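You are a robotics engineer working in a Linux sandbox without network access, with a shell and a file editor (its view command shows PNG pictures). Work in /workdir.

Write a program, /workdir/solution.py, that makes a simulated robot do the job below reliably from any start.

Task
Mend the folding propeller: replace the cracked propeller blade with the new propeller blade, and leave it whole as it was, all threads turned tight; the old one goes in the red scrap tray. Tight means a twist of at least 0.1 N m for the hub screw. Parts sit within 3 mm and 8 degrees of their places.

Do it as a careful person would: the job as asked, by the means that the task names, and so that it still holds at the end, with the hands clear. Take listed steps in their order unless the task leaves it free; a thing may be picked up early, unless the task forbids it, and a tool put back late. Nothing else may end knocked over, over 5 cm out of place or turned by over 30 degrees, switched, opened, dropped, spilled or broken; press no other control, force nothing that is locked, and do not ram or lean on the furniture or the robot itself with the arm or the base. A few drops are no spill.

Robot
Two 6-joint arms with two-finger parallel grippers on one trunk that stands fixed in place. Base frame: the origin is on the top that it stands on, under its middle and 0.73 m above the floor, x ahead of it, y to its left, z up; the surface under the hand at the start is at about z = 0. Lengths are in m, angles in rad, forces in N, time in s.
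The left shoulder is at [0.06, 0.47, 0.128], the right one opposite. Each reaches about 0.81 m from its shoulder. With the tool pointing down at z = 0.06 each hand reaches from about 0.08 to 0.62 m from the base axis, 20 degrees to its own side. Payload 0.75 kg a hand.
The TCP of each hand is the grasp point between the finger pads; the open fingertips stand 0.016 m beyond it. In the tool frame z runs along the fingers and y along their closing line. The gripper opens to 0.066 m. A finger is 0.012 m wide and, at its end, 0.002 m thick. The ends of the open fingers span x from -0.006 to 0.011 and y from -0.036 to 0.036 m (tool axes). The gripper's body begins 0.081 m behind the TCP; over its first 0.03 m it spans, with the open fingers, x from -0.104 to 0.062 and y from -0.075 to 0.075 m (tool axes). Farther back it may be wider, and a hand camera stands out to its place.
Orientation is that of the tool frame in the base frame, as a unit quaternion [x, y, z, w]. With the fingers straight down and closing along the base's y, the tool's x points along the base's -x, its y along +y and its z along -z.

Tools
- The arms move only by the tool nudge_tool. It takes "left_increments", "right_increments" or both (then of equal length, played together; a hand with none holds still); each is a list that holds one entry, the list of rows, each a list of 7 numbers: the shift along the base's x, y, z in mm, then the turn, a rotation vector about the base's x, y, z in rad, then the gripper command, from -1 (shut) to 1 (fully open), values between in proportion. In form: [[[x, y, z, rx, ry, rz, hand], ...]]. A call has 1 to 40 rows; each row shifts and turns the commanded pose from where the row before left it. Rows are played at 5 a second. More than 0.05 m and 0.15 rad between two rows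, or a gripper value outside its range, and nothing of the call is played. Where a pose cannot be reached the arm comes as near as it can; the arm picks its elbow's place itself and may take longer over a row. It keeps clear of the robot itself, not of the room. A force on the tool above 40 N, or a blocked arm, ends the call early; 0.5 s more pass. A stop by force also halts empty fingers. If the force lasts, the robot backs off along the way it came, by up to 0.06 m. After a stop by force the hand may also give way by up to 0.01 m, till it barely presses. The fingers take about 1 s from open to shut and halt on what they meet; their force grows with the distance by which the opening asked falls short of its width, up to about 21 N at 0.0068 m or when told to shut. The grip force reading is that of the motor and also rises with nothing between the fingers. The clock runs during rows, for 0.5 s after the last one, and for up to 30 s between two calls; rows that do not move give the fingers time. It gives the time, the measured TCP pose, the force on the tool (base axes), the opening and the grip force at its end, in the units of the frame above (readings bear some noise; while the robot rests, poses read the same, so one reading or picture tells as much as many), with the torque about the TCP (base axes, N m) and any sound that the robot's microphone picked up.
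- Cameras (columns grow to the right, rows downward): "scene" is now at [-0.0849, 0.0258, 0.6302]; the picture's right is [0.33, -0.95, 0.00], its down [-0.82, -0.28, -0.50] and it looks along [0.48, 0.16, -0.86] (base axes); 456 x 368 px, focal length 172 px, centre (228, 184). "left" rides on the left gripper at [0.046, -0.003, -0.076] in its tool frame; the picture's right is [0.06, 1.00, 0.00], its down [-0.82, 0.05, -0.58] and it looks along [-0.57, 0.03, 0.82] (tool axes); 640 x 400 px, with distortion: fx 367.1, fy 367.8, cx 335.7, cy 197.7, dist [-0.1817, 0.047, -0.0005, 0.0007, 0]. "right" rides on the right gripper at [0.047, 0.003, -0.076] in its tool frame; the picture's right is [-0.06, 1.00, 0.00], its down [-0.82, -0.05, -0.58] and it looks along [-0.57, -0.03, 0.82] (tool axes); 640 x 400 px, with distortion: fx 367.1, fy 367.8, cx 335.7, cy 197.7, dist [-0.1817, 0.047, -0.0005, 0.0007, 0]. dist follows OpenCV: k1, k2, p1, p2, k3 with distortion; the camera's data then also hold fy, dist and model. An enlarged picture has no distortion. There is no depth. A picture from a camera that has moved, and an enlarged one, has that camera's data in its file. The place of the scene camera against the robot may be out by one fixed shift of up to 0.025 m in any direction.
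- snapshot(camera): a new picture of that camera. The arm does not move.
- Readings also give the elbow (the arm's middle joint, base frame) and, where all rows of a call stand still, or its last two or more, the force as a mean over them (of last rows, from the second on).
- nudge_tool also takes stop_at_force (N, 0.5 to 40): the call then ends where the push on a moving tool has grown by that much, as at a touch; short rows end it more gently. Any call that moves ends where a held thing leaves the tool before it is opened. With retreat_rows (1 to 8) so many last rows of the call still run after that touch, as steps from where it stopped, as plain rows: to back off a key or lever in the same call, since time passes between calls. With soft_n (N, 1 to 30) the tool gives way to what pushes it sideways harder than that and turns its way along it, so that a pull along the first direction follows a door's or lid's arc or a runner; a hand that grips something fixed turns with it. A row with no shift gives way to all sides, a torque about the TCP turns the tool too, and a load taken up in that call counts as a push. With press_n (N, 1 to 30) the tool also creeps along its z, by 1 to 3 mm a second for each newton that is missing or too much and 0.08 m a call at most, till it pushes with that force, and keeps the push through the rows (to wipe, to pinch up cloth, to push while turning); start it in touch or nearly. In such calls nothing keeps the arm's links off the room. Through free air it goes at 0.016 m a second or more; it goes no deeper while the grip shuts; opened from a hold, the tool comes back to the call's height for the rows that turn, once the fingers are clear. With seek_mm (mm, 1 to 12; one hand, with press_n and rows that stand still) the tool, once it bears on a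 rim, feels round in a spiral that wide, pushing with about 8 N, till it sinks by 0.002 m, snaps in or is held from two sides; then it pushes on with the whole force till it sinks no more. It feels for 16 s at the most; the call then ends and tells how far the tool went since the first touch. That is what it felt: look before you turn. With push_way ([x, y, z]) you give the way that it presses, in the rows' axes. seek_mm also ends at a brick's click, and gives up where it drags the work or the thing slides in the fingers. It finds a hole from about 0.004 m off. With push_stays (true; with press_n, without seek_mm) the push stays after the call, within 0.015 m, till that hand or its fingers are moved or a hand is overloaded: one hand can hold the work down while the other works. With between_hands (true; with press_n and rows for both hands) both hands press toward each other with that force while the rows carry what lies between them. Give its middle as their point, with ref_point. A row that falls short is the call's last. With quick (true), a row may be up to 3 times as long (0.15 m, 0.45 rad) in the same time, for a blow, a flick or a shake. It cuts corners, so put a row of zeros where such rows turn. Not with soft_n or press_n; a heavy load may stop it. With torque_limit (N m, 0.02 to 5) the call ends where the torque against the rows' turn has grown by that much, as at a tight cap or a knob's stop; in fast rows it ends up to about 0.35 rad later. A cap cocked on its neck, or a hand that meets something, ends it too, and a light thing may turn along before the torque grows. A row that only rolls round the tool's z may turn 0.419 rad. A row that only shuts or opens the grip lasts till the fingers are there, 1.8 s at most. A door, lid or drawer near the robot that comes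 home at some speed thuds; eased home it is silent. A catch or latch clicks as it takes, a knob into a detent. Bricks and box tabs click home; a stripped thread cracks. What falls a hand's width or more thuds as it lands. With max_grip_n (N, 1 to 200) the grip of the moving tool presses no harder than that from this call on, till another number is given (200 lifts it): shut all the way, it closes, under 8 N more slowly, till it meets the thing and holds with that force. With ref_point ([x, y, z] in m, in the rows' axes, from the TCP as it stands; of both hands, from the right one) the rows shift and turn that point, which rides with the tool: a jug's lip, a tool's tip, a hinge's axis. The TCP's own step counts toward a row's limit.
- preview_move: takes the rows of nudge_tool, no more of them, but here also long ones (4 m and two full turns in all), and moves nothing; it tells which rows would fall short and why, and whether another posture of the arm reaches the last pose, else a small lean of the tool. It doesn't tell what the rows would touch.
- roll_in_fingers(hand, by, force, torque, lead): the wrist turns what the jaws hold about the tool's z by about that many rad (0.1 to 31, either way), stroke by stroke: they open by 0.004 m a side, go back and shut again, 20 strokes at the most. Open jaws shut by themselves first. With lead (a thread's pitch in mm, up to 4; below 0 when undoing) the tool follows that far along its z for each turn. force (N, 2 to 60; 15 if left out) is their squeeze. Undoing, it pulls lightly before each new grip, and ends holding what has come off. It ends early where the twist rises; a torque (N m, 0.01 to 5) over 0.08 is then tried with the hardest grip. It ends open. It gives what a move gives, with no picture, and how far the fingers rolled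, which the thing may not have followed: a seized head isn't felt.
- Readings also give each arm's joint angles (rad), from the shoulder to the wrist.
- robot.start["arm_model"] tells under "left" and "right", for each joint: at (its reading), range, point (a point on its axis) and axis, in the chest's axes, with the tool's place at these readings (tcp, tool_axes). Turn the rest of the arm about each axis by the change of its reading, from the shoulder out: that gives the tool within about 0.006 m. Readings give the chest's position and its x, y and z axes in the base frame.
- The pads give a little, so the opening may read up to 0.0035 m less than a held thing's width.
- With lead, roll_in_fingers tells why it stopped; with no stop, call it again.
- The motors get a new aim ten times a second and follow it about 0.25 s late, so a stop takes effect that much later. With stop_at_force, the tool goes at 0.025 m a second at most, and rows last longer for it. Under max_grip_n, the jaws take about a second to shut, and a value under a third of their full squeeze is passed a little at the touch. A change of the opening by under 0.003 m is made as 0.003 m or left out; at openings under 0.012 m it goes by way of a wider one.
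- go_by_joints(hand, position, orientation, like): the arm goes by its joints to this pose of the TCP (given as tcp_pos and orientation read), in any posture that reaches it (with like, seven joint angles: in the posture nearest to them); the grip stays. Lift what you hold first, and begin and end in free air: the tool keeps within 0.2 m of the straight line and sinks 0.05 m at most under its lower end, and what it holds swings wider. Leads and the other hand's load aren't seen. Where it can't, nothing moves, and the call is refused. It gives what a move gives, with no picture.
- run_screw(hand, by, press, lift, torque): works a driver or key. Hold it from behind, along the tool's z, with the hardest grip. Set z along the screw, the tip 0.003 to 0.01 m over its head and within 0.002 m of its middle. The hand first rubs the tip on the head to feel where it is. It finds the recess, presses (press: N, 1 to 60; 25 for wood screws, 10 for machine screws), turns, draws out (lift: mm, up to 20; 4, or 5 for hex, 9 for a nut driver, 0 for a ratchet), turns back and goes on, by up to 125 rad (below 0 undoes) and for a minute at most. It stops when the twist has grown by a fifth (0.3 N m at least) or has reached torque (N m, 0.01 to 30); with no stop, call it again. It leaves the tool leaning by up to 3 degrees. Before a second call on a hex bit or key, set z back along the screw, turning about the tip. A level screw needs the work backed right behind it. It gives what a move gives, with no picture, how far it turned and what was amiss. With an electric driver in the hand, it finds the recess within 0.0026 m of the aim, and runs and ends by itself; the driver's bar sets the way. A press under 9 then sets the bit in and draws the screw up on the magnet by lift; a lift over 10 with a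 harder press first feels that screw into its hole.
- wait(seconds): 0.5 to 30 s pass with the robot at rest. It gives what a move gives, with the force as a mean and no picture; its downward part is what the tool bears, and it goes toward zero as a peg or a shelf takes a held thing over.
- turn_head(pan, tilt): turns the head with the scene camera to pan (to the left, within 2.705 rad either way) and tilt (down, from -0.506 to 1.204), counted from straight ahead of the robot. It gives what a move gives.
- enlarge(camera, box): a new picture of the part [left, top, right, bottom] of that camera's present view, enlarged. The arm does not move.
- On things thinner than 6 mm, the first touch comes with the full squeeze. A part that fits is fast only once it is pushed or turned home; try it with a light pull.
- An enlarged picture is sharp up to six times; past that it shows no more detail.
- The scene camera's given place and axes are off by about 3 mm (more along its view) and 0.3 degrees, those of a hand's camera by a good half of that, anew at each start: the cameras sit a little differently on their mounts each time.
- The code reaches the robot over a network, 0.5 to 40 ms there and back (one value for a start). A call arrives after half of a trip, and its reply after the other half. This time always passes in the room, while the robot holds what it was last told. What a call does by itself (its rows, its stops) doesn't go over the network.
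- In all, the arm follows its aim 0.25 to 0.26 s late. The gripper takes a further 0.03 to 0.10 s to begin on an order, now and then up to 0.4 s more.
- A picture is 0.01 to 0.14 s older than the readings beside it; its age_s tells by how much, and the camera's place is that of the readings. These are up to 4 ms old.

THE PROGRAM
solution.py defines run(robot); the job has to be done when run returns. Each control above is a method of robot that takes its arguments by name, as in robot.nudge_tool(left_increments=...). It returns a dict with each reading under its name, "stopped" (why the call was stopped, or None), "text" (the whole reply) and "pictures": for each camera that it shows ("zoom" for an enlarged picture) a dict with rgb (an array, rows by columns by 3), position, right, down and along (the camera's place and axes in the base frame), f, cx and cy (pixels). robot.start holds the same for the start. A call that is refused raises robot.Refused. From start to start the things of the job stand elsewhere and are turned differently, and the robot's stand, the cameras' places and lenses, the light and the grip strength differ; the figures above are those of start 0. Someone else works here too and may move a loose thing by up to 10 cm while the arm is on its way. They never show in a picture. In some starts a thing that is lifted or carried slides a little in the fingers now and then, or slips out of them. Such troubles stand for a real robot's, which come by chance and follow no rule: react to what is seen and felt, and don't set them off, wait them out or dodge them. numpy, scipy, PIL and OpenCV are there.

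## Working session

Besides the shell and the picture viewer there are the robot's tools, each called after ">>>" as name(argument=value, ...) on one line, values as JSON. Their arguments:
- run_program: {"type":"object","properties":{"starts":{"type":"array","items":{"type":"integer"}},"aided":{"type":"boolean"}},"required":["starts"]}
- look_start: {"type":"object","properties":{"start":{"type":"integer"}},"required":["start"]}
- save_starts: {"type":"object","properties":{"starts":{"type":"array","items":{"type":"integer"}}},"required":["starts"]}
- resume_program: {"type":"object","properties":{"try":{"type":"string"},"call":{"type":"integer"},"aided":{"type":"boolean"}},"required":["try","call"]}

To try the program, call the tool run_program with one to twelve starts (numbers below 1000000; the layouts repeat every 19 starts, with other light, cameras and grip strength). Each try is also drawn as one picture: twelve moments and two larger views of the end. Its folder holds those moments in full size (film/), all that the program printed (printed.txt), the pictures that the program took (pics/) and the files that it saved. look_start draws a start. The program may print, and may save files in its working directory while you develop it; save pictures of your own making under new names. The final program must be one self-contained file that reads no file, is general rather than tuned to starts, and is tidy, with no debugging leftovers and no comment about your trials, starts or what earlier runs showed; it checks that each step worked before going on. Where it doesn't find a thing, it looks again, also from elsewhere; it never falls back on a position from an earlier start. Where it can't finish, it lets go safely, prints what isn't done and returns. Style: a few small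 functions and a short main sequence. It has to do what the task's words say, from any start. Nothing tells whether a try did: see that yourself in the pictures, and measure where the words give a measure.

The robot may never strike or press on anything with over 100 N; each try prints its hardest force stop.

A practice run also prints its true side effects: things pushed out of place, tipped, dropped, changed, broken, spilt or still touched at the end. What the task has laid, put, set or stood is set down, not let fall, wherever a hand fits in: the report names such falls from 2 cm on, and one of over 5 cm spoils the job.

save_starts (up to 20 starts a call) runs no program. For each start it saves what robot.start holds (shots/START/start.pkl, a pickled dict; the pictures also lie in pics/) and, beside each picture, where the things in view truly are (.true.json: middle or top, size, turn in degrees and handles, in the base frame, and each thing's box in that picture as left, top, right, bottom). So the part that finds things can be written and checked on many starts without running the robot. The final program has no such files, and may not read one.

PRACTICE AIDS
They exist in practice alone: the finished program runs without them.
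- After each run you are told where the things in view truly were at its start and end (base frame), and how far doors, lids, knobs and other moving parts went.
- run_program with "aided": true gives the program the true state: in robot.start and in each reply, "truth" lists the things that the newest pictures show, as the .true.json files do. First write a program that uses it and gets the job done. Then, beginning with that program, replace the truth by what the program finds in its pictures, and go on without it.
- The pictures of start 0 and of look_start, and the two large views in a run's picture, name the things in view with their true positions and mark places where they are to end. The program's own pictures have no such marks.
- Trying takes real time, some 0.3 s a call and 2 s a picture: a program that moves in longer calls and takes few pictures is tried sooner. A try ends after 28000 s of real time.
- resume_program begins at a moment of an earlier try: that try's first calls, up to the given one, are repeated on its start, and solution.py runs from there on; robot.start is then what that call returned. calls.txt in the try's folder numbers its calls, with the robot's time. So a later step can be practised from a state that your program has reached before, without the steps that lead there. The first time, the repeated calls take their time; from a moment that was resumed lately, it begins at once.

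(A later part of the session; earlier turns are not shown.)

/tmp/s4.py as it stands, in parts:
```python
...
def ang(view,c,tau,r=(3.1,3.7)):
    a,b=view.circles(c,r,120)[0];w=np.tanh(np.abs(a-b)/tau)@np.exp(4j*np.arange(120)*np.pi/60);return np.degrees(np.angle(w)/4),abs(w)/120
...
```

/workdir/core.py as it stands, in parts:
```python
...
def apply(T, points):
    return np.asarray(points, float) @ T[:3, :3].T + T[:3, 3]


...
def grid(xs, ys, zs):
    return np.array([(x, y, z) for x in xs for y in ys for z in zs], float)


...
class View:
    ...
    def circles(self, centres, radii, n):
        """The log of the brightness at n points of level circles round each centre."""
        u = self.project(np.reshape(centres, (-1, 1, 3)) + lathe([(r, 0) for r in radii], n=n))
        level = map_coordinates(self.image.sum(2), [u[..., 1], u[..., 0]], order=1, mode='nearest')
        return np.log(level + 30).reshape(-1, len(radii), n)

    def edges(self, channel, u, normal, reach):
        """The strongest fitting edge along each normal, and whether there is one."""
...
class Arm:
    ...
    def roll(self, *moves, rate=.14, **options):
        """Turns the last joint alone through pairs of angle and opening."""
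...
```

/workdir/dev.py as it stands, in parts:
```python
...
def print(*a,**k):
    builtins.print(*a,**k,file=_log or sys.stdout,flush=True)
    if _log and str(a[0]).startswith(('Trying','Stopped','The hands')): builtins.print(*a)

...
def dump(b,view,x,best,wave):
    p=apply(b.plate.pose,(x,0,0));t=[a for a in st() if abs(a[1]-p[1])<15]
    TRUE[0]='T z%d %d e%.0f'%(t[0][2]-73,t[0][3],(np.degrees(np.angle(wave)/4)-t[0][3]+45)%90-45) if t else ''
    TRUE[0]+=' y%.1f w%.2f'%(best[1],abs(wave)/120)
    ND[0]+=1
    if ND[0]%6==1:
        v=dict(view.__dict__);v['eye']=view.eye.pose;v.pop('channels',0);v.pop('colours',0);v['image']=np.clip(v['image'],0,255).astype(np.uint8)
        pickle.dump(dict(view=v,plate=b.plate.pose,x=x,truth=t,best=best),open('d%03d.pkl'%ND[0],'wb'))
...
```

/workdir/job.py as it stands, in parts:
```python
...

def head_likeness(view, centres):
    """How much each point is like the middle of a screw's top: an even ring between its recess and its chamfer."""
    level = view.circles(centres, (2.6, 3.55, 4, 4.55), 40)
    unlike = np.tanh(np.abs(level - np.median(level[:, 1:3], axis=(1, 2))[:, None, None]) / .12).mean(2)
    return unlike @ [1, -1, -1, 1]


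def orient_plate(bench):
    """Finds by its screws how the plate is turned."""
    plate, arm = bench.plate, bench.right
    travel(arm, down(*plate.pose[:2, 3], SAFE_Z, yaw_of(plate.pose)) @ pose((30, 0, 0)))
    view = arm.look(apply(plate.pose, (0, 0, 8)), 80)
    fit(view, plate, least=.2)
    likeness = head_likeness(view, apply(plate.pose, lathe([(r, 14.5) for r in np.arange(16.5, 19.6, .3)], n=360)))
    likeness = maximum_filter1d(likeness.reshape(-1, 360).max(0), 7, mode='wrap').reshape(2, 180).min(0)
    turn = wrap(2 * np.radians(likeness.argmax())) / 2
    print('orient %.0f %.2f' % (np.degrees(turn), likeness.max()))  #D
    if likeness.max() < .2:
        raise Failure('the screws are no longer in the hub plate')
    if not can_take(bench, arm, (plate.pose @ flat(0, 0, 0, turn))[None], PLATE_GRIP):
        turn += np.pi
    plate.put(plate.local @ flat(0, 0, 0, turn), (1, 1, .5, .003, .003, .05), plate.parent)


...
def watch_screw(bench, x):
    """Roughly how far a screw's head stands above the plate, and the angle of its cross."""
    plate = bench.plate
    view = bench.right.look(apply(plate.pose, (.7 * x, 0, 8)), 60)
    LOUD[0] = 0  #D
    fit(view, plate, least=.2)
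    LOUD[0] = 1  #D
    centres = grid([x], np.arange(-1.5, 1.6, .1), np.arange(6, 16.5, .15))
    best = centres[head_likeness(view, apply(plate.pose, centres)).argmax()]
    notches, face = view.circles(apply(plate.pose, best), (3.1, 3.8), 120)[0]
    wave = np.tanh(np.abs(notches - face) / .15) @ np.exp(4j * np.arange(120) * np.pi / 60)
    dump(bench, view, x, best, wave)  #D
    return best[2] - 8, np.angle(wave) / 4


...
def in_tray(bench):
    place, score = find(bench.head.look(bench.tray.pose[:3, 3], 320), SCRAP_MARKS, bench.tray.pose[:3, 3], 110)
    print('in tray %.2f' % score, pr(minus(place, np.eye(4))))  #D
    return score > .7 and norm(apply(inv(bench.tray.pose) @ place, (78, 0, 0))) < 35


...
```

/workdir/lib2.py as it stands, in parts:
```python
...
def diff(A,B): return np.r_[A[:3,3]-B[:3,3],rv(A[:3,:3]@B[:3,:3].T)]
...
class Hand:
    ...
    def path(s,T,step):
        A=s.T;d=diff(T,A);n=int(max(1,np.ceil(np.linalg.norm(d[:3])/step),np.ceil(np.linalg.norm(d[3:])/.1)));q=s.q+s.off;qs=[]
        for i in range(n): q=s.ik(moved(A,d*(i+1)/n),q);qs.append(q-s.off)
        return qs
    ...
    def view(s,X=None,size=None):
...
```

```bash
cd /workdir && python - <<'EOF'
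j=open('job.py').read()
def rep(a,b):
    global j
    assert j.count(a)==1,(j.count(a),a)
    j=j.replace(a,b)
a=j.index("def head_likeness");b=j.index("def orient_plate")
j=j[:a]+'''def head_likeness(view, centres):
    """How much each point is like the middle of a screw's top, whose face ends in two circular edges."""
    level = view.circles(centres, (2.7, 4.1, 3, 4.4), 64)
    across, middle = level[:, 2:] - level[:, :2], level[:, 2:] + level[:, :2]
    along = .45 * (np.roll(middle, 1, 2) - np.roll(middle, -1, 2))
    return (across ** 2 / (across ** 2 + along ** 2 + .04 ** 2)).mean((1, 2))


'''+j[b:]
rep("(3.1, 3.8), 120)","(3.1, 3.7), 120)")
rep("notches - face) / .15)","notches - face) / .25)")
rep("if likeness.max() < .2:","if likeness.max() < .35:")
rep("""    best = centres[head_likeness(view, apply(plate.pose, centres)).argmax()]
""","""    likeness = head_likeness(view, apply(plate.pose, centres))
    best = centres[likeness.argmax()]
""")
rep("dump(bench, view, x, best, wave)  #D","dump(bench, view, x, best, wave); TRUE[0] += ' L%.2f' % likeness.max()  #D")
rep("score > .7 and norm(apply","score > .8 and norm(apply")
open('job.py','w').write(j)
EOF
./mk; cat > /tmp/s5.py <<'EOF'
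import sys;sys.path.insert(0,'/tmp')
from s4 import *
E=[]
for v,P,x,h,a in D:
    C=grid([x],np.arange(-1.5,1.6,.1),np.arange(6,16.5,.15));s=head_likeness(v,apply(P,C));c=C[s.argmax()];E.append([c[2]-8-h,s.max(),(ang(v,apply(P,c),.25)[0]-a+45)%90-45])
print(np.min(E,0),np.max(E,0))
EOF
python /tmp/s5.py
```

```text
[-0.719  0.585 -4.063] [0.6   0.859 2.567]
```

>>> run_program(starts=[0,1,3,4,9,15], aided=true)

```text
start 0: the program ran to its end; ended at 1399 s after 1105 calls; force stops 0; side effects: none; picture: runs/084_start0/film.png
truly, at the start (base frame, m): propeller blade middle [0.305, 0.096, 0.067], turned 90.0 degrees; propeller blade middle [0.125, 0.093, 0.005], turned -66.0 degrees; hub plate middle [0.305, 0.0, 0.08], turned -90.0 degrees; spinner cap middle [0.305, 0.0, 0.094], turned -90.0 degrees; cracked propeller blade middle [0.305, -0.096, 0.067], turned -90.0 degrees; scrap top [0.42, 0.22, 0.004], turned -90.0 degrees; red scrap tray middle [0.42, 0.22, 0.011], turned -90.0 degrees; screw block middle [0.43, 0.017, 0.004], turned -120.0 degrees; propeller leaflet middle [0.589, 0.02, 0.133], turned -89.0 degrees; cross screwdriver middle [0.115, -0.178, 0.015], turned 106.0 degrees; gimbal yoke middle [0.57, -0.33, 0.033], turned -92.0 degrees; camera lens middle [0.41, 0.455, 0.015], turned -90.0 degrees; lens cap middle [0.225, 0.455, 0.006], turned -90.0 degrees
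truly, at the end (base frame, m): propeller blade middle [0.305, 0.096, 0.067], turned 90.0 degrees; propeller blade middle [0.304, -0.096, 0.067], turned -90.0 degrees; hub plate middle [0.305, 0.001, 0.08], turned -88.0 degrees; spinner cap middle [0.305, 0.0, 0.094], turned -90.0 degrees; cracked propeller blade middle [0.422, 0.221, 0.009], turned 89.0 degrees; scrap top [0.42, 0.22, 0.004], turned -90.0 degrees; lens cap middle [0.225, 0.455, 0.006], turned -90.0 degrees; camera lens middle [0.41, 0.455, 0.015], turned -90.0 degrees; red scrap tray middle [0.42, 0.22, 0.011], turned -90.0 degrees; large silver thumb nut middle [0.225, 0.53, 0.007], turned -90.0 degrees; cross screwdriver middle [0.115, -0.178, 0.015], turned 106.0 degrees; survey camera middle [0.41, 0.565, 0.022], turned -90.0 degrees; gimbal yoke middle [0.57, -0.33, 0.033], turned -92.0 degrees; pan motor middle [0.225, 0.605, 0.01], turned -90.0 degrees; screw block middle [0.43, 0.017, 0.004], turned -120.0 degrees; propeller leaflet middle [0.589, 0.02, 0.133], turned -89.0 degrees

start 1: the program ran to its end; ended at 1301 s after 1039 calls; force stops 0; side effects: none; picture: runs/084_start1/film.png
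truly, at the start (base frame, m): propeller blade middle [0.355, 0.046, 0.067], turned 90.0 degrees; propeller blade middle [0.194, 0.057, 0.005], turned -133.0 degrees; hub plate middle [0.355, -0.05, 0.08], turned -90.0 degrees; spinner cap middle [0.355, -0.05, 0.094], turned -90.0 degrees; cracked propeller blade middle [0.355, -0.146, 0.067], turned -90.0 degrees; scrap top [0.47, 0.17, 0.004], turned -90.0 degrees; red scrap tray middle [0.47, 0.17, 0.011], turned -90.0 degrees; cross screwdriver middle [0.173, -0.236, 0.015], turned 78.0 degrees; screw block middle [0.423, -0.137, 0.004], turned -96.0 degrees; lens cap middle [0.275, 0.405, 0.006], turned -90.0 degrees; camera lens middle [0.46, 0.405, 0.015], turned -90.0 degrees; propeller leaflet middle [0.639, -0.084, 0.133], turned -91.0 degrees; large silver thumb nut middle [0.275, 0.48, 0.007], turned -90.0 degrees
truly, at the end (base frame, m): propeller blade middle [0.355, 0.046, 0.067], turned 90.0 degrees; propeller blade middle [0.354, -0.146, 0.067], turned -91.0 degrees; hub plate middle [0.355, -0.05, 0.08], turned -87.0 degrees; spinner cap middle [0.355, -0.05, 0.094], turned -91.0 degrees; cracked propeller blade middle [0.472, 0.174, 0.009], turned -90.0 degrees; scrap top [0.47, 0.17, 0.004], turned -90.0 degrees; lens cap middle [0.275, 0.405, 0.006], turned -90.0 degrees; large silver thumb nut middle [0.275, 0.48, 0.007], turned -90.0 degrees; cross screwdriver middle [0.173, -0.236, 0.015], turned 78.0 degrees; camera lens middle [0.46, 0.405, 0.015], turned -90.0 degrees; pan motor middle [0.275, 0.555, 0.01], turned -90.0 degrees; screw block middle [0.423, -0.137, 0.004], turned -96.0 degrees; survey camera middle [0.46, 0.515, 0.022], turned -90.0 degrees; red scrap tray middle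 [0.47, 0.17, 0.011], turned -90.0 degrees; gimbal yoke middle [0.62, -0.38, 0.033], turned -92.0 degrees; gimbal mounting plate middle [0.36, 0.68, 0.024], turned -90.0 degrees
Trying again: the scrap tray is not where it was

start 3: the program ran to its end; ended at 620 s after 487 calls; force stops 0; side effects: none; picture: runs/084_start3/film.png
truly, at the start (base frame, m): propeller blade middle [0.255, 0.046, 0.067], turned 90.0 degrees; propeller blade middle [0.19, 0.233, 0.005], turned -125.0 degrees; hub plate middle [0.255, -0.05, 0.08], turned -90.0 degrees; spinner cap middle [0.255, -0.05, 0.094], turned -90.0 degrees; cracked propeller blade middle [0.255, -0.146, 0.067], turned -90.0 degrees; scrap top [0.347, 0.028, 0.004], turned -89.0 degrees; propeller leaflet middle [0.519, 0.016, 0.133], turned -92.0 degrees; red scrap tray middle [0.347, 0.028, 0.011], turned -89.0 degrees; screw block middle [0.347, -0.211, 0.004], turned -62.0 degrees; cross screwdriver middle [0.115, -0.156, 0.015], turned 61.0 degrees; camera lens middle [0.36, 0.405, 0.015], turned -90.0 degrees; gimbal yoke middle [0.52, -0.38, 0.033], turned -92.0 degrees; lens cap middle [0.175, 0.405, 0.006], turned -90.0 degrees
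truly, at the end (base frame, m): propeller blade middle [0.255, 0.046, 0.067], turned 90.0 degrees; propeller blade middle [0.19, 0.233, 0.005], turned -125.0 degrees; hub plate middle [0.447, -0.447, 0.008], turned -91.0 degrees; hub screw middle [0.447, -0.43, 0.008], turned 62.0 degrees; hub screw middle [0.446, -0.466, 0.008], turned 80.0 degrees; spinner cap middle [0.405, -0.296, 0.018], turned -90.0 degrees; cracked propeller blade middle [0.349, 0.03, 0.009], turned 89.0 degrees; scrap top [0.347, 0.028, 0.004], turned -89.0 degrees; camera lens middle [0.36, 0.405, 0.015], turned -90.0 degrees; lens cap middle [0.175, 0.405, 0.006], turned -90.0 degrees; screw block middle [0.347, -0.211, 0.004], turned -62.0 degrees; survey camera middle [0.36, 0.515, 0.022], turned -90.0 degrees; large silver thumb nut middle [0.175, 0.48, 0.007], turned -90.0 degrees; gimbal yoke middle [0.52, -0.38, 0.033], turned -92.0 degrees; pan motor middle [0.175, 0.555, 0.01], turned -90.0 degrees; cross screwdriver middle [0.115, -0.156, 0.015], turned 61.0 degrees
Stopped, as the new blade cannot be handed over. Not done: set the new blade on its pin; put the hub plate back; turn the screws tight; push the spinner cap on

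start 4: the program ran to its end; ended at 1269 s after 1010 calls; force stops 0; side effects: none; picture: runs/084_start4/film.png
truly, at the start (base frame, m): propeller blade middle [0.355, -0.054, 0.067], turned 90.0 degrees; propeller blade middle [0.162, -0.085, 0.005], turned -46.0 degrees; hub plate middle [0.355, -0.15, 0.08], turned -90.0 degrees; spinner cap middle [0.355, -0.15, 0.094], turned -90.0 degrees; cracked propeller blade middle [0.355, -0.246, 0.067], turned -90.0 degrees; scrap top [0.47, 0.07, 0.004], turned -90.0 degrees; red scrap tray middle [0.47, 0.07, 0.011], turned -90.0 degrees; cross screwdriver middle [0.269, -0.349, 0.015], turned 114.0 degrees; lens cap middle [0.275, 0.305, 0.006], turned -90.0 degrees; camera lens middle [0.46, 0.305, 0.015], turned -90.0 degrees; propeller leaflet middle [0.635, -0.139, 0.133], turned -92.0 degrees; screw block middle [0.462, -0.307, 0.004], turned -124.0 degrees; large silver thumb nut middle [0.275, 0.38, 0.007], turned -90.0 degrees
truly, at the end (base frame, m): propeller blade middle [0.355, -0.054, 0.067], turned 90.0 degrees; propeller blade middle [0.354, -0.246, 0.067], turned -90.0 degrees; hub plate middle [0.355, -0.15, 0.08], turned -87.0 degrees; spinner cap middle [0.355, -0.15, 0.094], turned -90.0 degrees; cracked propeller blade middle [0.468, 0.077, 0.009], turned -91.0 degrees; scrap top [0.47, 0.07, 0.004], turned -90.0 degrees; cross screwdriver middle [0.269, -0.349, 0.015], turned 114.0 degrees; lens cap middle [0.275, 0.305, 0.006], turned -90.0 degrees; large silver thumb nut middle [0.275, 0.38, 0.007], turned -90.0 degrees; pan motor middle [0.275, 0.455, 0.01], turned -90.0 degrees; camera lens middle [0.46, 0.305, 0.015], turned -90.0 degrees; screw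 block middle [0.462, -0.307, 0.004], turned -124.0 degrees; survey camera middle [0.46, 0.415, 0.022], turned -90.0 degrees; gimbal mounting plate middle [0.36, 0.58, 0.024], turned -90.0 degrees; red scrap tray middle [0.47, 0.07, 0.011], turned -90.0 degrees; propeller leaflet middle [0.635, -0.139, 0.133], turned -92.0 degrees
Trying again: the spinner cap did not snap on

start 9: the program ran to its end; ended at 572 s after 475 calls; force stops 0; side effects: none; picture: runs/084_start9/film.png
truly, at the start (base frame, m): propeller blade middle [0.255, 0.046, 0.067], turned 90.0 degrees; propeller blade middle [0.164, 0.031, 0.005], turned -69.0 degrees; spinner cap middle [0.255, -0.05, 0.094], turned -90.0 degrees; cracked propeller blade middle [0.255, -0.146, 0.067], turned -90.0 degrees; scrap top [0.37, 0.17, 0.004], turned -90.0 degrees; red scrap tray middle [0.37, 0.17, 0.011], turned -90.0 degrees; screw block middle [0.382, -0.201, 0.004], turned -83.0 degrees; propeller leaflet middle [0.531, -0.024, 0.133], turned -87.0 degrees; cross screwdriver middle [0.037, -0.174, 0.015], turned 102.0 degrees; gimbal yoke middle [0.52, -0.38, 0.033], turned -92.0 degrees; camera lens middle [0.36, 0.405, 0.015], turned -90.0 degrees; lens cap middle [0.175, 0.405, 0.006], turned -90.0 degrees
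truly, at the end (base frame, m): propeller blade middle [0.255, 0.046, 0.067], turned 90.0 degrees; propeller blade middle [0.164, 0.031, 0.005], turned -69.0 degrees; hub plate middle [0.441, -0.419, 0.008], turned -92.0 degrees; hub screw middle [0.441, -0.402, 0.008], turned 53.0 degrees; hub screw middle [0.44, -0.438, 0.008], turned 89.0 degrees; spinner cap middle [0.4, -0.302, 0.018], turned -90.0 degrees; cracked propeller blade middle [0.255, -0.146, 0.067], turned -90.0 degrees; scrap top [0.37, 0.17, 0.004], turned -90.0 degrees; camera lens middle [0.36, 0.405, 0.015], turned -90.0 degrees; lens cap middle [0.175, 0.405, 0.006], turned -90.0 degrees; screw block middle [0.382, -0.201, 0.004], turned -83.0 degrees; red scrap tray middle [0.37, 0.17, 0.011], turned -90.0 degrees; survey camera middle [0.36, 0.515, 0.022], turned -90.0 degrees; large silver thumb nut middle [0.175, 0.48, 0.007], turned -90.0 degrees; gimbal yoke middle [0.52, -0.38, 0.033], turned -92.0 degrees; pan motor middle [0.175, 0.555, 0.01], turned -90.0 degrees
Stopped, as the cracked blade cannot be handed over. Not done: put the cracked blade in the scrap tray; set the new blade on its pin; put the hub plate back; turn the screws tight; push the spinner cap on

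start 15: the program ran to its end; ended at 1377 s after 1057 calls; force stops 0; side effects: none; picture: runs/084_start15/film.png
truly, at the start (base frame, m): propeller blade middle [0.305, -0.004, 0.067], turned 90.0 degrees; propeller blade middle [0.129, 0.074, 0.005], turned -79.0 degrees; hub plate middle [0.305, -0.1, 0.08], turned -90.0 degrees; spinner cap middle [0.305, -0.1, 0.094], turned -90.0 degrees; cracked propeller blade middle [0.305, -0.196, 0.067], turned -90.0 degrees; scrap top [0.42, 0.12, 0.004], turned -90.0 degrees; red scrap tray middle [0.42, 0.12, 0.011], turned -90.0 degrees; screw block middle [0.419, -0.137, 0.004], turned -107.0 degrees; cross screwdriver middle [0.123, -0.203, 0.015], turned 111.0 degrees; propeller leaflet middle [0.578, -0.121, 0.133], turned -90.0 degrees; camera lens middle [0.41, 0.355, 0.015], turned -90.0 degrees; lens cap middle [0.225, 0.355, 0.006], turned -90.0 degrees; large silver thumb nut middle [0.225, 0.43, 0.007], turned -90.0 degrees; gimbal yoke middle [0.57, -0.43, 0.033], turned -92.0 degrees; survey camera middle [0.41, 0.465, 0.022], turned -90.0 degrees
truly, at the end (base frame, m): propeller blade middle [0.305, -0.004, 0.067], turned 90.0 degrees; propeller blade middle [0.304, -0.196, 0.067], turned -90.0 degrees; hub plate middle [0.305, -0.1, 0.08], turned -87.0 degrees; spinner cap middle [0.305, -0.103, 0.101], turned -91.0 degrees; cracked propeller blade middle [0.42, 0.119, 0.009], turned -90.0 degrees; scrap top [0.42, 0.12, 0.004], turned -90.0 degrees; lens cap middle [0.225, 0.355, 0.006], turned -90.0 degrees; camera lens middle [0.41, 0.355, 0.015], turned -90.0 degrees; large silver thumb nut middle [0.225, 0.43, 0.007], turned -90.0 degrees; survey camera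 middle [0.41, 0.465, 0.022], turned -90.0 degrees; pan motor middle [0.225, 0.505, 0.01], turned -90.0 degrees; cross screwdriver middle [0.123, -0.203, 0.015], turned 111.0 degrees; screw block middle [0.419, -0.137, 0.004], turned -107.0 degrees; red scrap tray middle [0.42, 0.12, 0.011], turned -90.0 degrees; gimbal yoke middle [0.57, -0.43, 0.033], turned -92.0 degrees; gimbal mounting plate middle [0.31, 0.63, 0.024], turned -90.0 degrees
Trying again: the new blade has left the fingers
Trying again: the spinner cap did not snap on
Trying again: the spinner cap is not where it was
Trying again: the spinner cap is not where it was
Trying again: the spinner cap is not where it was
Trying again: the spinner cap is not where it was
Trying again: the spinner cap is not where it was
Stopped, as it went wrong too often. Not done: push the spinner cap on
```

```bash
cd /workdir && cp job.py job_v2.py; ./lg 084 15 | sed -n '/===== fit_cap/,$p' | grep -v TRUTH | head -32; echo; ./lg 084 4 | sed -n '/===== fit_cap/,$p' | grep -v TRUTH | grep -v agree; echo; for s in 0 1; do ./lg 084 $s | sed -n '/===== fit_cap/,$p' | grep -v TRUTH| grep -v agree; done
```

```text
===== fit_cap 1261.9
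 agree spinner cap [1. 1.]
 agree spinner cap [0.99 1. ]
 agree spinner cap [1. 1.]
at r t1278 [-0.4 -0.7 0.9 -0.2 -0.1 -0. ] F [-3.4 -0.9 -2.2] gap 39.8 
shut r t1278 [-0.4 -0.7 0.9 -0.2 -0.1 -0. ] F [ 2.4 0.7 -1.1] gap 26.2 
up r t1282 [-0.6 0.1 1. 0.1 -0. 0. ] F [-1.2 -1.3 -3.2] gap 26.2 
in hand spinner cap [-3.2 0.2 3. -0.2 -0.5 -0. ] gap 26.2 [(308, -99, 136, -90, 1)]
in [ 0.3 -3.8 13.3 -0.5 -0.3 -0. ] [-2.9, -2.5, -3.6] [(305, -103, 109, -90, 0)]
seated [ 2.8 -2.1 1.1 0.8 -1.2 -0.2] [0.2, -1.2, 17.2] [(306, -103, 101, -89, 1)]
left [ 0.5 -0.2 0.1 0. 0. -0. ] [4.5, 5.4, 0.3] [(305, -103, 101, -91, 13)]
Trying again: the spinner cap did not snap on
 fit94 spinner cap False 54 312 rel [-0. 0. 0. 0. -0. -0.] at [306.9 -99.6 75. 0. -0.1 0. ]
locate spinner cap 0.62 [ 371.4 -111.8 0. 0. 0. 0. ]
locate spinner cap 0.65 [397.4 -97.8 0. 0. 0. 0. ]
locate spinner cap 0.70 [365.4 -35.8 0. 0. 0. 0. ]
 fit98 spinner cap False 0 59 rel [-0. 0. -0. 0. 0. -0.] at [365.4 -35.8 -0. -0. -0. 0. ]
 fit99 spinner cap False 0 89 rel [-0. 0. 0. -0. -0. -0.] at [365.4 -35.8 -0. -0. -0. 0. ]
Trying again: the spinner cap is not where it was
locate spinner cap 0.62 [ 371.4 -113.8 0. 0. 0. 0. ]
locate spinner cap 0.72 [ 361.4 -117.8 0. 0. 0. 0. ]
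 fit103 spinner cap False 1 91 rel [0. 0. 0. 0. 0. 0.] at [ 358.6 -116.1 0. -0. -0. 0.1]
Trying again: the spinner cap is not where it was
locate spinner cap 0.63 [ 370.6 -112.1 0. 0. 0. 0.1]
locate spinner cap 0.78 [368.6 -90.1 0. 0. 0. 0.1]
 fit107 spinner cap False 0 89 rel [0. 0. 0. 0. 0. 0.] at [ 358.7 -115.5 0. -0. 0. 0.2]
Trying again: the spinner cap is not where it was
locate spinner cap 0.63 [ 350.7 -285.5 0. 0. 0. 0.2]
locate spinner cap 0.78 [370.7 -89.5 0. 0. 0. 0.2]
 fit111 spinner cap False 1 87 rel [0. 0. 0. 0. 0. 0.] at [ 359. -115.3 0. -0. -0. 0.4]
Trying again: the spinner cap is not where it was
locate spinner cap 0.63 [ 371. -111.3 0. 0. 0. 0.4]

===== fit_cap 1174.4
at r t1188 [-0.5 -0.6 0.1 -0. 0.3 0.2] F [-4.4 -0.5 -3.4] gap 40.0 
shut r t1189 [-0.1 -0.2 0.4 -0.1 0.2 0.3] F [-1.9 -0.9 -0.1] gap 26.2 
up r t1193 [ 1.3 0.1 2.2 0. -0.5 -0. ] F [2.4 0.3 1.4] gap 26.2 
in hand spinner cap [-2.8 0.1 3.2 -0.1 -0.5 0.3] gap 26.2 [(359, -149, 137, -90, 0)]
in [-0.2 -1.6 16.9 0.7 -1.1 0.1] [-4.4, -5.7, -3.5] [(355, -152, 113, -90, 1)]
seated [ 2. -0.9 0.1 1.6 -2. -0.2] [-6.4, -6.3, 14.2] [(355, -152, 101, -90, 2)]
left [ 0.1 0.2 0. -0. 0. -0. ] [5.2, 4.8, 1.9] [(355, -150, 95, -89, 0)]
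Trying again: the spinner cap did not snap on
at r t1237 [-0.5 0.4 -0.6 -0. 0.2 -0.2] F [-3.6 -2.7 -3. ] gap 39.6 
shut r t1238 [-0.5 0.4 -0.6 -0. 0.2 -0.2] F [-2.4 -1.5 0.3] gap 27.6 
up r t1241 [-0.5 -0.3 0.6 0.1 0. 0.1] F [3.4 4.5 0.6] gap 27.6 
in hand spinner cap [-1.1 0. -0.7 -0.1 -0. -0.2] gap 27.6 [(356, -150, 139, -89, 0)]
in [-0.3 0.1 17. -0.2 0.3 -0.1] [-1.4, -1.8, -2.7] [(354, -150, 109, -90, 0)]
 !! right t1259.2 snap
seated [ 1.7 -0.4 -2.8 0.2 -0.3 -0.2] [0.5, 0.5, 12.7] [(355, -150, 94, -90, 0)]
left [ 0.1 -0.2 0.1 -0. 0. -0. ] [5.3, 7.2, 3.1] [(355, -150, 94, -90, 0)]
===== end 1269.1

===== fit_cap 1333.8
at r t1349 [-1. 0.2 -1. -0.2 0.2 0.2] F [ 4.1 2.8 -4.7] gap 40.0 
shut r t1350 [-0.8 -0.2 -1. -0.1 0.3 0.2] F [4.3 3.1 0.4] gap 26.5 
up r t1353 [ 1.3 0.9 1.7 0.3 -0.4 0.3] F [ 3.5 1.7 -1.2] gap 26.5 
in hand spinner cap [-3.4 0.1 1.6 -0.1 -0.2 0.2] gap 26.5 [(308, 1, 133, -90, 0)]
 fit90 propeller jig False 12 138 rel [ 0. 0. 0. 0. -0. 0.] at [302.9 -3.1 0.1 -0. -0.1 -0.7]
in [ 0.6 1.3 18. 0.5 -0.6 -0.2] [-5.3, -10.7, -5.9] [(307, 1, 112, -90, 1)]
seated [ 3. 3.6 5. 2.4 -1.5 -0.4] [1.2, 3.4, 12.8] [(310, 2, 101, -90, 14)]
 fit93 spinner cap False 26 207 rel [-0. 0. -0. 0. 0. -0.] at [303.3 -3.3 108.1 0.3 -0.3 -0.4]
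in [-2. -0.9 14.5 -0.7 0.6 -0. ] [-4.4, -10.9, -5.9] [(305, -1, 109, -90, 16)]
 !! right t1388.0 snap
seated [-3.7 0.2 -4.9 -0.2 0.4 -0.1] [-1.5, -1.3, 9.5] [(305, 0, 94, -90, 0)]
left [-0.3 0.1 -0. -0. -0. -0. ] [4.5, 10.9, 3.1] [(305, 0, 94, -90, 0)]
===== end 1399.3
===== fit_cap 1235.0
at r t1251 [ 0.4 0.2 -1. -0. 0.1 -0.3] F [ 7.2 2.5 -1.7] gap 39.6 
shut r t1252 [ 0.4 0.2 -1. -0. 0.1 -0.3] F [5.7 2.6 0.3] gap 25.7 
up r t1256 [-0.2 -0.4 0.9 -0.1 -0.1 -0.1] F [-4.5 -2.4 -2.4] gap 25.7 
in hand spinner cap [-1.1 0.4 0.6 -0.1 1.3 -0.3] gap 25.7 [(357, -51, 138, -91, 0)]
in [ 0.6 0.1 16. 0.9 -0.9 -0.1] [0.1, 0.5, -2.0] [(355, -50, 112, -91, 2)]
seated [ 4.7 2.7 5.4 2.5 -2.3 -0.4] [4.4, 6.2, 18.3] [(358, -47, 101, -91, 9)]
 fit93 propeller jig False 11 122 rel [-0. 0. 0. -0. -0. -0.] at [350.8 -54.9 -0.2 -0. -0.1 -0.6]
in [ 1.1 -0.9 18.5 0.1 0.3 -0.2] [-7.4, -10.9, -5.4] [(355, -50, 114, -90, 11)]
 !! right t1290.1 snap
seated [ 1.2 -0.1 -2. 0.8 -0.1 0.1] [2.9, 3.2, 14.1] [(355, -50, 94, -91, 1)]
left [ 0. -0. 0.1 -0. 0. 0. ] [3.5, 4.6, 1.1] [(355, -50, 94, -91, 0)]
===== end 1300.6
```

```bash
cd /workdir && for s in 0 1 4 15; do echo "-- $s"; ./lg 084 $s '^  s .* 1 out|!!' | awk '/ 1 out/{n[$2]++; if($5<0.4||n[$2]==1)print n[$2],$0;next}{print}' | sed -n '/ 1 out/,$p' | sed 's/ y[-0-9.]* w.*//' | cut -c1-100; done
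```

```text
-- 0
1  s -18 1 out 5.83 h 5.1 sh 0.98 [-0.5 -0.5 0.6] [-0.7 -0.5 1.6] T z6 28 e-1
33  s -18 1 out 0.23 h 1.5 sh 1.02 D [-0.5 0.8 3.6] [-0.4 1.3 3.1] T z0 149 e-0
34  s -18 1 out 0.05 h 1.3 sh 1.02 D [-1. 1.6 3.1] [-0.2 0.1 3.1] T z0 86 e-2
35  s -18 1 out -0.12 h -0.9 sh 0.96 D [0.2 0.7 2.5] [-0.5 1.1 2.1] T z0 25 e-1
36  s -18 1 out -0.12 h -0.9 sh 0.00 D [-0.7 0. 2.1] [ 0.5 -1.4 3.2] T z0 25 e-1
37  s -18 1 out -0.22 h -1.1 sh 0.58 D [1. 0.4 3.3] [-1. -0.2 2.8] T z0 -12 e-1
38  s -18 1 out -0.22 h -0.9 sh 0.01 D [0.1 1.9 2.8] [-0.4 0.4 2.7] T z0 -13 e-1
39  s -18 1 out -0.23 h -1.1 sh 0.06 D [-0.6 0.8 2.8] [ 0.1 -0.4 2.6] T z0 -16 e-1
1  s 18 1 out 5.88 h 7.2 sh 0.92 [-0.8 -1.8 -1.7] [ 0.1 -1.2 1.8] T z6 30 e1
 !! right t1066.3 stopped in row 3 (right hand): the held thing left the tool; the commanded pose is
 !! right t1142.0 stopped in row 3 (right hand): the held thing left the tool; the commanded pose is
 !! right t1167.7 stopped in row 3 (right hand): the held thing left the tool; the commanded pose is
44  s 18 1 out 0.29 h 1.5 sh 1.18 D [0.8 0.3 3.7] [0.5 1.5 3.6] T z0 -152 e-1
 !! right t1268.4 stopped in row 3 (right hand): the held thing left the tool; the commanded pose is
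45  s 18 1 out 0.32 h 1.6 sh -0.21 D [-0.3 1.7 2.5] [ 0.3 -0.2 3.4] T z0 -142 e-0
46  s 18 1 out 0.16 h 1.3 sh 1.13 D [0.6 0.3 3.5] [1.1 2.5 5.1] T z0 163 e-1
47  s 18 1 out 0.22 h 1.3 sh -0.40 D [0.6 0.7 4. ] [0.5 1.4 4.4] T z0 93 e-1
48  s 18 1 out 0.08 h 1.0 sh 1.02 D [0.1 0.6 3.8] [0.5 1.6 2.7] T z0 41 e0
49  s 18 1 out -0.00 h 1.0 sh 0.58 D [-0.4 0.8 3.5] [-0.7 2. 3.7] T z0 14 e-1
 !! right t1309.7 stopped in row 5 (right hand): the held thing left the tool; the commanded pose is
50  s 18 1 out -0.01 h 1.0 sh 0.06 D [-0.3 0.2 3.2] [-0.2 -0.8 3.1] T z0 12 e-2
51  s 18 1 out -0.01 h 1.0 sh 0.01 D [0.4 0.2 5.8] [1.3 0.8 4.8] T z0 12 e-2
 !! right t1388.0 snap
-- 1
1  s -18 1 out 5.82 h 6.3 sh 1.01 [ 0.3 0.1 -1.5] [-0.3 -0.4 -0.3] T z6 20 e-2
33  s -18 1 out 0.37 h -0.2 sh 0.94 [0.2 1.4 1.1] [-0. 1.2 0.8] T z0 -144 e-0
34  s -18 1 out 0.20 h 1.3 sh 0.98 D [0.3 0.7 3.1] [-0.6 2. 3.9] T z0 154 e-1
35  s -18 1 out 0.02 h 1.5 sh 1.01 D [-0.1 2.1 4. ] [-1.1 2.7 3.4] T z0 92 e-2
36  s -18 1 out -0.13 h 0.4 sh 0.90 D [-1.1 2.7 3.4] [-1.7 2.7 3.1] T z0 34 e-0
37  s -18 1 out -0.30 h 0.3 sh 0.95 D [-1.3 2.4 3.1] [-1.3 2.5 3.6] T z-1 -25 e-1
38  s -18 1 out -0.40 h 0.3 sh 0.56 D [-0.9 1. 2.6] [ 1.1 -0.1 3.9] T z0 -61 e-0
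39  s -18 1 out -0.44 h 0.1 sh 0.23 D [ 1.7 -0.5 3.3] [0.6 0.3 3.3] T z-1 -74 e-2
40  s -18 1 out -0.44 h 0.1 sh 0.01 D [ 1.1 -0.6 3.3] [ 1. -0.3 4. ] T z0 -74 e-2
1  s 18 1 out 5.86 h 5.8 sh 0.96 [-0.8 -1.1 0.2] [-0. -0.8 1.5] T z5 34 e0
38  s 18 1 out 0.26 h 0.6 sh 1.07 D [0.4 0.1 2.6] [0.3 0.2 2.5] T z0 180 e-3
39  s 18 1 out 0.11 h 0.6 sh 0.96 D [-0. -0.4 2.9] [0.6 1. 2.9] T z0 125 e1
40  s 18 1 out -0.04 h 0.4 sh 1.06 D [ 1.1 -0.5 2.9] [-1.6 2.6 2.5] T z0 70 e-0
41  s 18 1 out -0.04 h 0.3 sh 0.00 D [-1.9 2.8 2.5] [-0.4 1.2 2.6] T z0 71 e-2
42  s 18 1 out -0.16 h 0.1 sh 0.79 D [-0.6 1.3 2.6] [-0.4 1.6 2.7] T z-1 28 e-1
43  s 18 1 out -0.16 h 0.4 sh -0.02 D [-0.5 0.7 2.6] [0.4 1.7 3.4] T z0 28 e0
 !! right t1217.7 stopped in row 5 (right hand): the held thing left the tool; the commanded pose is
44  s 18 1 out -0.16 h 0.3 sh 0.01 D [0. 1.1 2.5] [ 0.1 -0.1 5.4] T z0 28 e-0
 !! right t1290.1 snap
-- 4
1  s -18 1 out 5.82 h 6.0 sh 1.01 [-0.1 0.5 -0.4] [ 0.9 0.7 -0.1] T z5 -12 e-1
34  s -18 1 out 0.34 h 1.5 sh 0.91 [0.5 0.7 0.2] [ 0.7 -0.3 0.2] T z0 128 e1
35  s -18 1 out 0.16 h 0.6 sh 0.98 D [ 0.2 -1.2 2.2] [0.7 0.3 2.6] T z0 67 e-0
36  s -18 1 out 0.01 h -0.5 sh 0.89 D [0.9 0.4 3.4] [ 0.3 -0.9 2.5] T z0 12 e-2
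37  s -18 1 out -0.04 h -0.5 sh 0.28 D [ 0.6 -0.7 2.5] [ 0.5 -0.2 2.8] T z0 -6 e-1
38  s -18 1 out -0.04 h -0.3 sh -0.00 D [ 0.6 -0. 2.8] [0.5 0.7 3. ] T z-1 -6 e-1
1  s 18 1 out 5.82 h 6.4 sh 1.03 [ 1. 0.1 -0.9] [ 1.2 -0.3 -0.6] T z5 144 e-2
33  s 18 1 out 0.37 h 1.0 sh 1.00 [ 0.3 -0.4 0.3] [ 0.4 -1.2 -0.1] T z0 -18 e-0
34  s 18 1 out 0.20 h 0.7 sh 1.01 D [ 0.6 -0.5 2.6] [0.5 0.1 2.5] T z0 -79 e-3
35  s 18 1 out 0.04 h 0.6 sh 0.90 D [0.6 0.3 3. ] [-1. 2.1 2.5] T z0 -139 e0
36  s 18 1 out 0.03 h 0.6 sh 0.07 D [-1.2 1.3 2. ] [ 1.5 -0.2 2.4] T z0 -144 e1
37  s 18 1 out -0.09 h 0.6 sh 0.70 D [ 2. -0.4 2.9] [-0.8 1. 2.8] T z0 174 e-1
 !! right t1133.5 stopped in row 5 (right hand): the held thing left the tool; the commanded pose is
38  s 18 1 out -0.09 h 0.6 sh -0.00 D [-1.1 0.7 2.8] [0.2 0.2 5. ] T z0 174 e-1
 !! right t1154.3 stopped in row 5 (right hand): the held thing left the tool; the commanded pose is
39  s 18 1 out -0.10 h 0.6 sh 0.02 D [-0.7 0.7 2.5] [1. 0.2 2.5] T z-1 174 e-2
 !! right t1259.2 snap
-- 15
1  s -18 1 out 5.84 h 6.9 sh 0.94 [-0.4 0.7 0.5] [-0.1 0.5 1. ] T z6 25 e1
34  s -18 1 out 0.36 h 1.6 sh 0.99 [-0.3 0.8 0.7] [-0.4 0.9 0.8] T z0 141 e1
35  s -18 1 out 0.18 h 1.2 sh 1.01 D [-0.6 0.6 2.8] [-0.4 1.9 3.2] T z0 79 e-0
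36  s -18 1 out 0.01 h 0.1 sh 0.99 D [-0.8 2.2 3.2] [-0.4 1.3 3.3] T z0 18 e-1
37  s -18 1 out -0.07 h -0.0 sh 0.43 D [-0.5 1.3 2.7] [ 0.3 -0.1 3.3] T z-1 -10 e-1
38  s -18 1 out -0.08 h -0.0 sh 0.05 D [ 0.4 -0.2 3.3] [-0.1 1.4 2.8] T z-1 -14 e-0
39  s -18 1 out -0.08 h -0.2 sh 0.02 D [-0.1 1.4 2.8] [0.5 0.2 3.1] T z-1 -16 e1
1  s 18 1 out 5.85 h 6.0 sh 0.98 [-1.2 0.7 0.6] [0.4 0.4 1.5] T z5 -7 e0
37  s 18 1 out 0.35 h 0.3 sh 1.07 [ 0.3 -0.7 -0.2] [ 0.8 -0.4 -0.1] T z0 175 e-1
38  s 18 1 out 0.21 h 0.3 sh 0.98 D [0.7 0.2 2.6] [-0.1 1.8 2.4] T z0 121 e-0
39  s 18 1 out 0.05 h 0.3 sh 1.01 D [-0.8 2.2 2.4] [-0.3 2.1 3. ] T z0 66 e-0
40  s 18 1 out 0.04 h 0.3 sh 0.08 D [-0. 0.5 2.9] [0.7 2.3 3.1] T z0 62 e-0
41  s 18 1 out -0.01 h 0.1 sh 0.38 D [-0.2 2.3 2.8] [0.5 1.2 2.8] T z0 41 e0
```

```bash
cd /workdir && cat > tools/turns.py <<'EOF'
import re,sys,glob,numpy as np
for f in sorted(glob.glob('/workdir/runs/%s_start*/log.txt'%sys.argv[1])):
    S={}
    for l in open(f):
        m=re.match(r'  s (\S+) (\S+) out (\S+) h (\S+) sh (\S+) (D?) *\[(.*?)\] \[(.*?)\] (?:T z(\S+) (\S+) e(\S+))? y(\S+) w(\S+) L(\S+)',l)
        if m: S.setdefault((int(m[2]),int(m[1])),[]).append([float(m[i] or 'nan') for i in(3,4,5,9,10,11,14)])
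    for (way,x),a in S.items():
        a=np.array(a);y=a[:,4];ok=~np.isnan(y);d=(-way*np.diff(y[ok])+100)%360-100
        c=(6-a[0,0] if way>0 else a[0,0])+np.r_[0,np.cumsum(d)]/360;true=6-c if way>0 else c;eh=a[ok,1]-np.clip(true,0,6)
        print(f.split('/')[-2][9:],way,x,'n',len(a),'out %.2f true %.2f'%(a[-1,0],true[-1]),'herr %.1f %.1f %.1f'%(eh.min(),eh.mean(),eh.max()),'ang %.0f L %.2f'%(np.nanmax(abs(a[:,5])),a[:,6].min()),'step %.0f..%.0f'%(d[:-8].min(),d[:-8].max()),(np.round(true[-8:]*360).astype(int).tolist() if way>0 else ''))
EOF
python tools/turns.py 084
```

```text
0 -1 -18 n 38 out 6.50 true 6.50 herr -0.6 -0.0 0.6 ang 5 L 0.60 step 58..63 
0 -1 18 n 49 out 6.47 true 6.47 herr -0.9 0.3 1.5 ang 2 L 0.61 step 45..49 
0 1 -18 n 39 out -0.23 true -0.29 herr -1.1 0.4 1.6 ang 3 L 0.83 step 59..69 [124, 60, -3, -64, -64, -101, -102, -105]
0 1 18 n 51 out -0.01 true -0.17 herr 1.0 1.2 1.5 ang 5 L 0.58 step -45..58 [135, 145, 90, 20, -32, -59, -61, -61]
1 -1 -18 n 38 out 6.48 true 6.49 herr -0.6 0.1 0.4 ang 4 L 0.61 step 58..63 
1 -1 18 n 46 out 6.49 true 6.49 herr -1.0 0.3 1.2 ang 3 L 0.56 step 42..54 
1 1 -18 n 40 out -0.44 true -0.44 herr -0.6 0.3 1.5 ang 3 L 0.82 step 57..63 [131, 69, 7, -51, -110, -146, -159, -159]
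1 1 18 n 44 out -0.16 true -0.16 herr -0.1 0.2 0.5 ang 4 L 0.55 step 50..60 [150, 96, 41, -14, -13, -56, -56, -56]
15 -1 -18 n 38 out 6.48 true 6.49 herr -0.5 0.0 0.6 ang 3 L 0.61 step 57..63 
15 -1 18 n 44 out 6.38 true 6.38 herr -0.9 -0.1 1.0 ang 1 L 0.67 step 50..54 
15 1 -18 n 39 out -0.08 true -0.27 herr -0.3 0.6 1.7 ang 3 L 0.82 step 60..66 [183, 122, 58, -4, -65, -93, -97, -99]
15 1 18 n 41 out -0.01 true -0.02 herr -0.2 0.1 0.3 ang 3 L 0.55 step 52..62 [290, 237, 184, 128, 74, 19, 15, -6]
3 -1 -18 n 38 out 6.47 true 6.47 herr -0.2 0.0 0.3 ang 3 L 0.62 step 56..64 
3 -1 18 n 52 out 6.43 true 6.43 herr -0.5 0.6 1.1 ang 4 L 0.62 step 42..46 
4 -1 -18 n 38 out 6.40 true 6.40 herr -0.6 -0.0 0.2 ang 4 L 0.62 step 58..63 
4 -1 18 n 40 out 6.40 true 6.83 herr -1.7 -0.7 1.5 ang 2 L 0.58 step 59..63 
4 1 -18 n 38 out -0.04 true -0.16 herr -0.5 0.4 1.7 ang 3 L 0.79 step 59..63 [260, 198, 136, 75, 14, -41, -59, -59]
4 1 18 n 39 out -0.10 true -0.10 herr 0.3 0.6 0.8 ang 5 L 0.59 step 58..63 [195, 133, 72, 12, 7, -35, -35, -35]
9 -1 -18 n 38 out 6.50 true 6.51 herr -0.6 0.0 0.3 ang 3 L 0.64 step 60..63 
9 -1 18 n 55 out 6.40 true 6.40 herr -1.0 0.1 1.0 ang 2 L 0.58 step 38..45 
```

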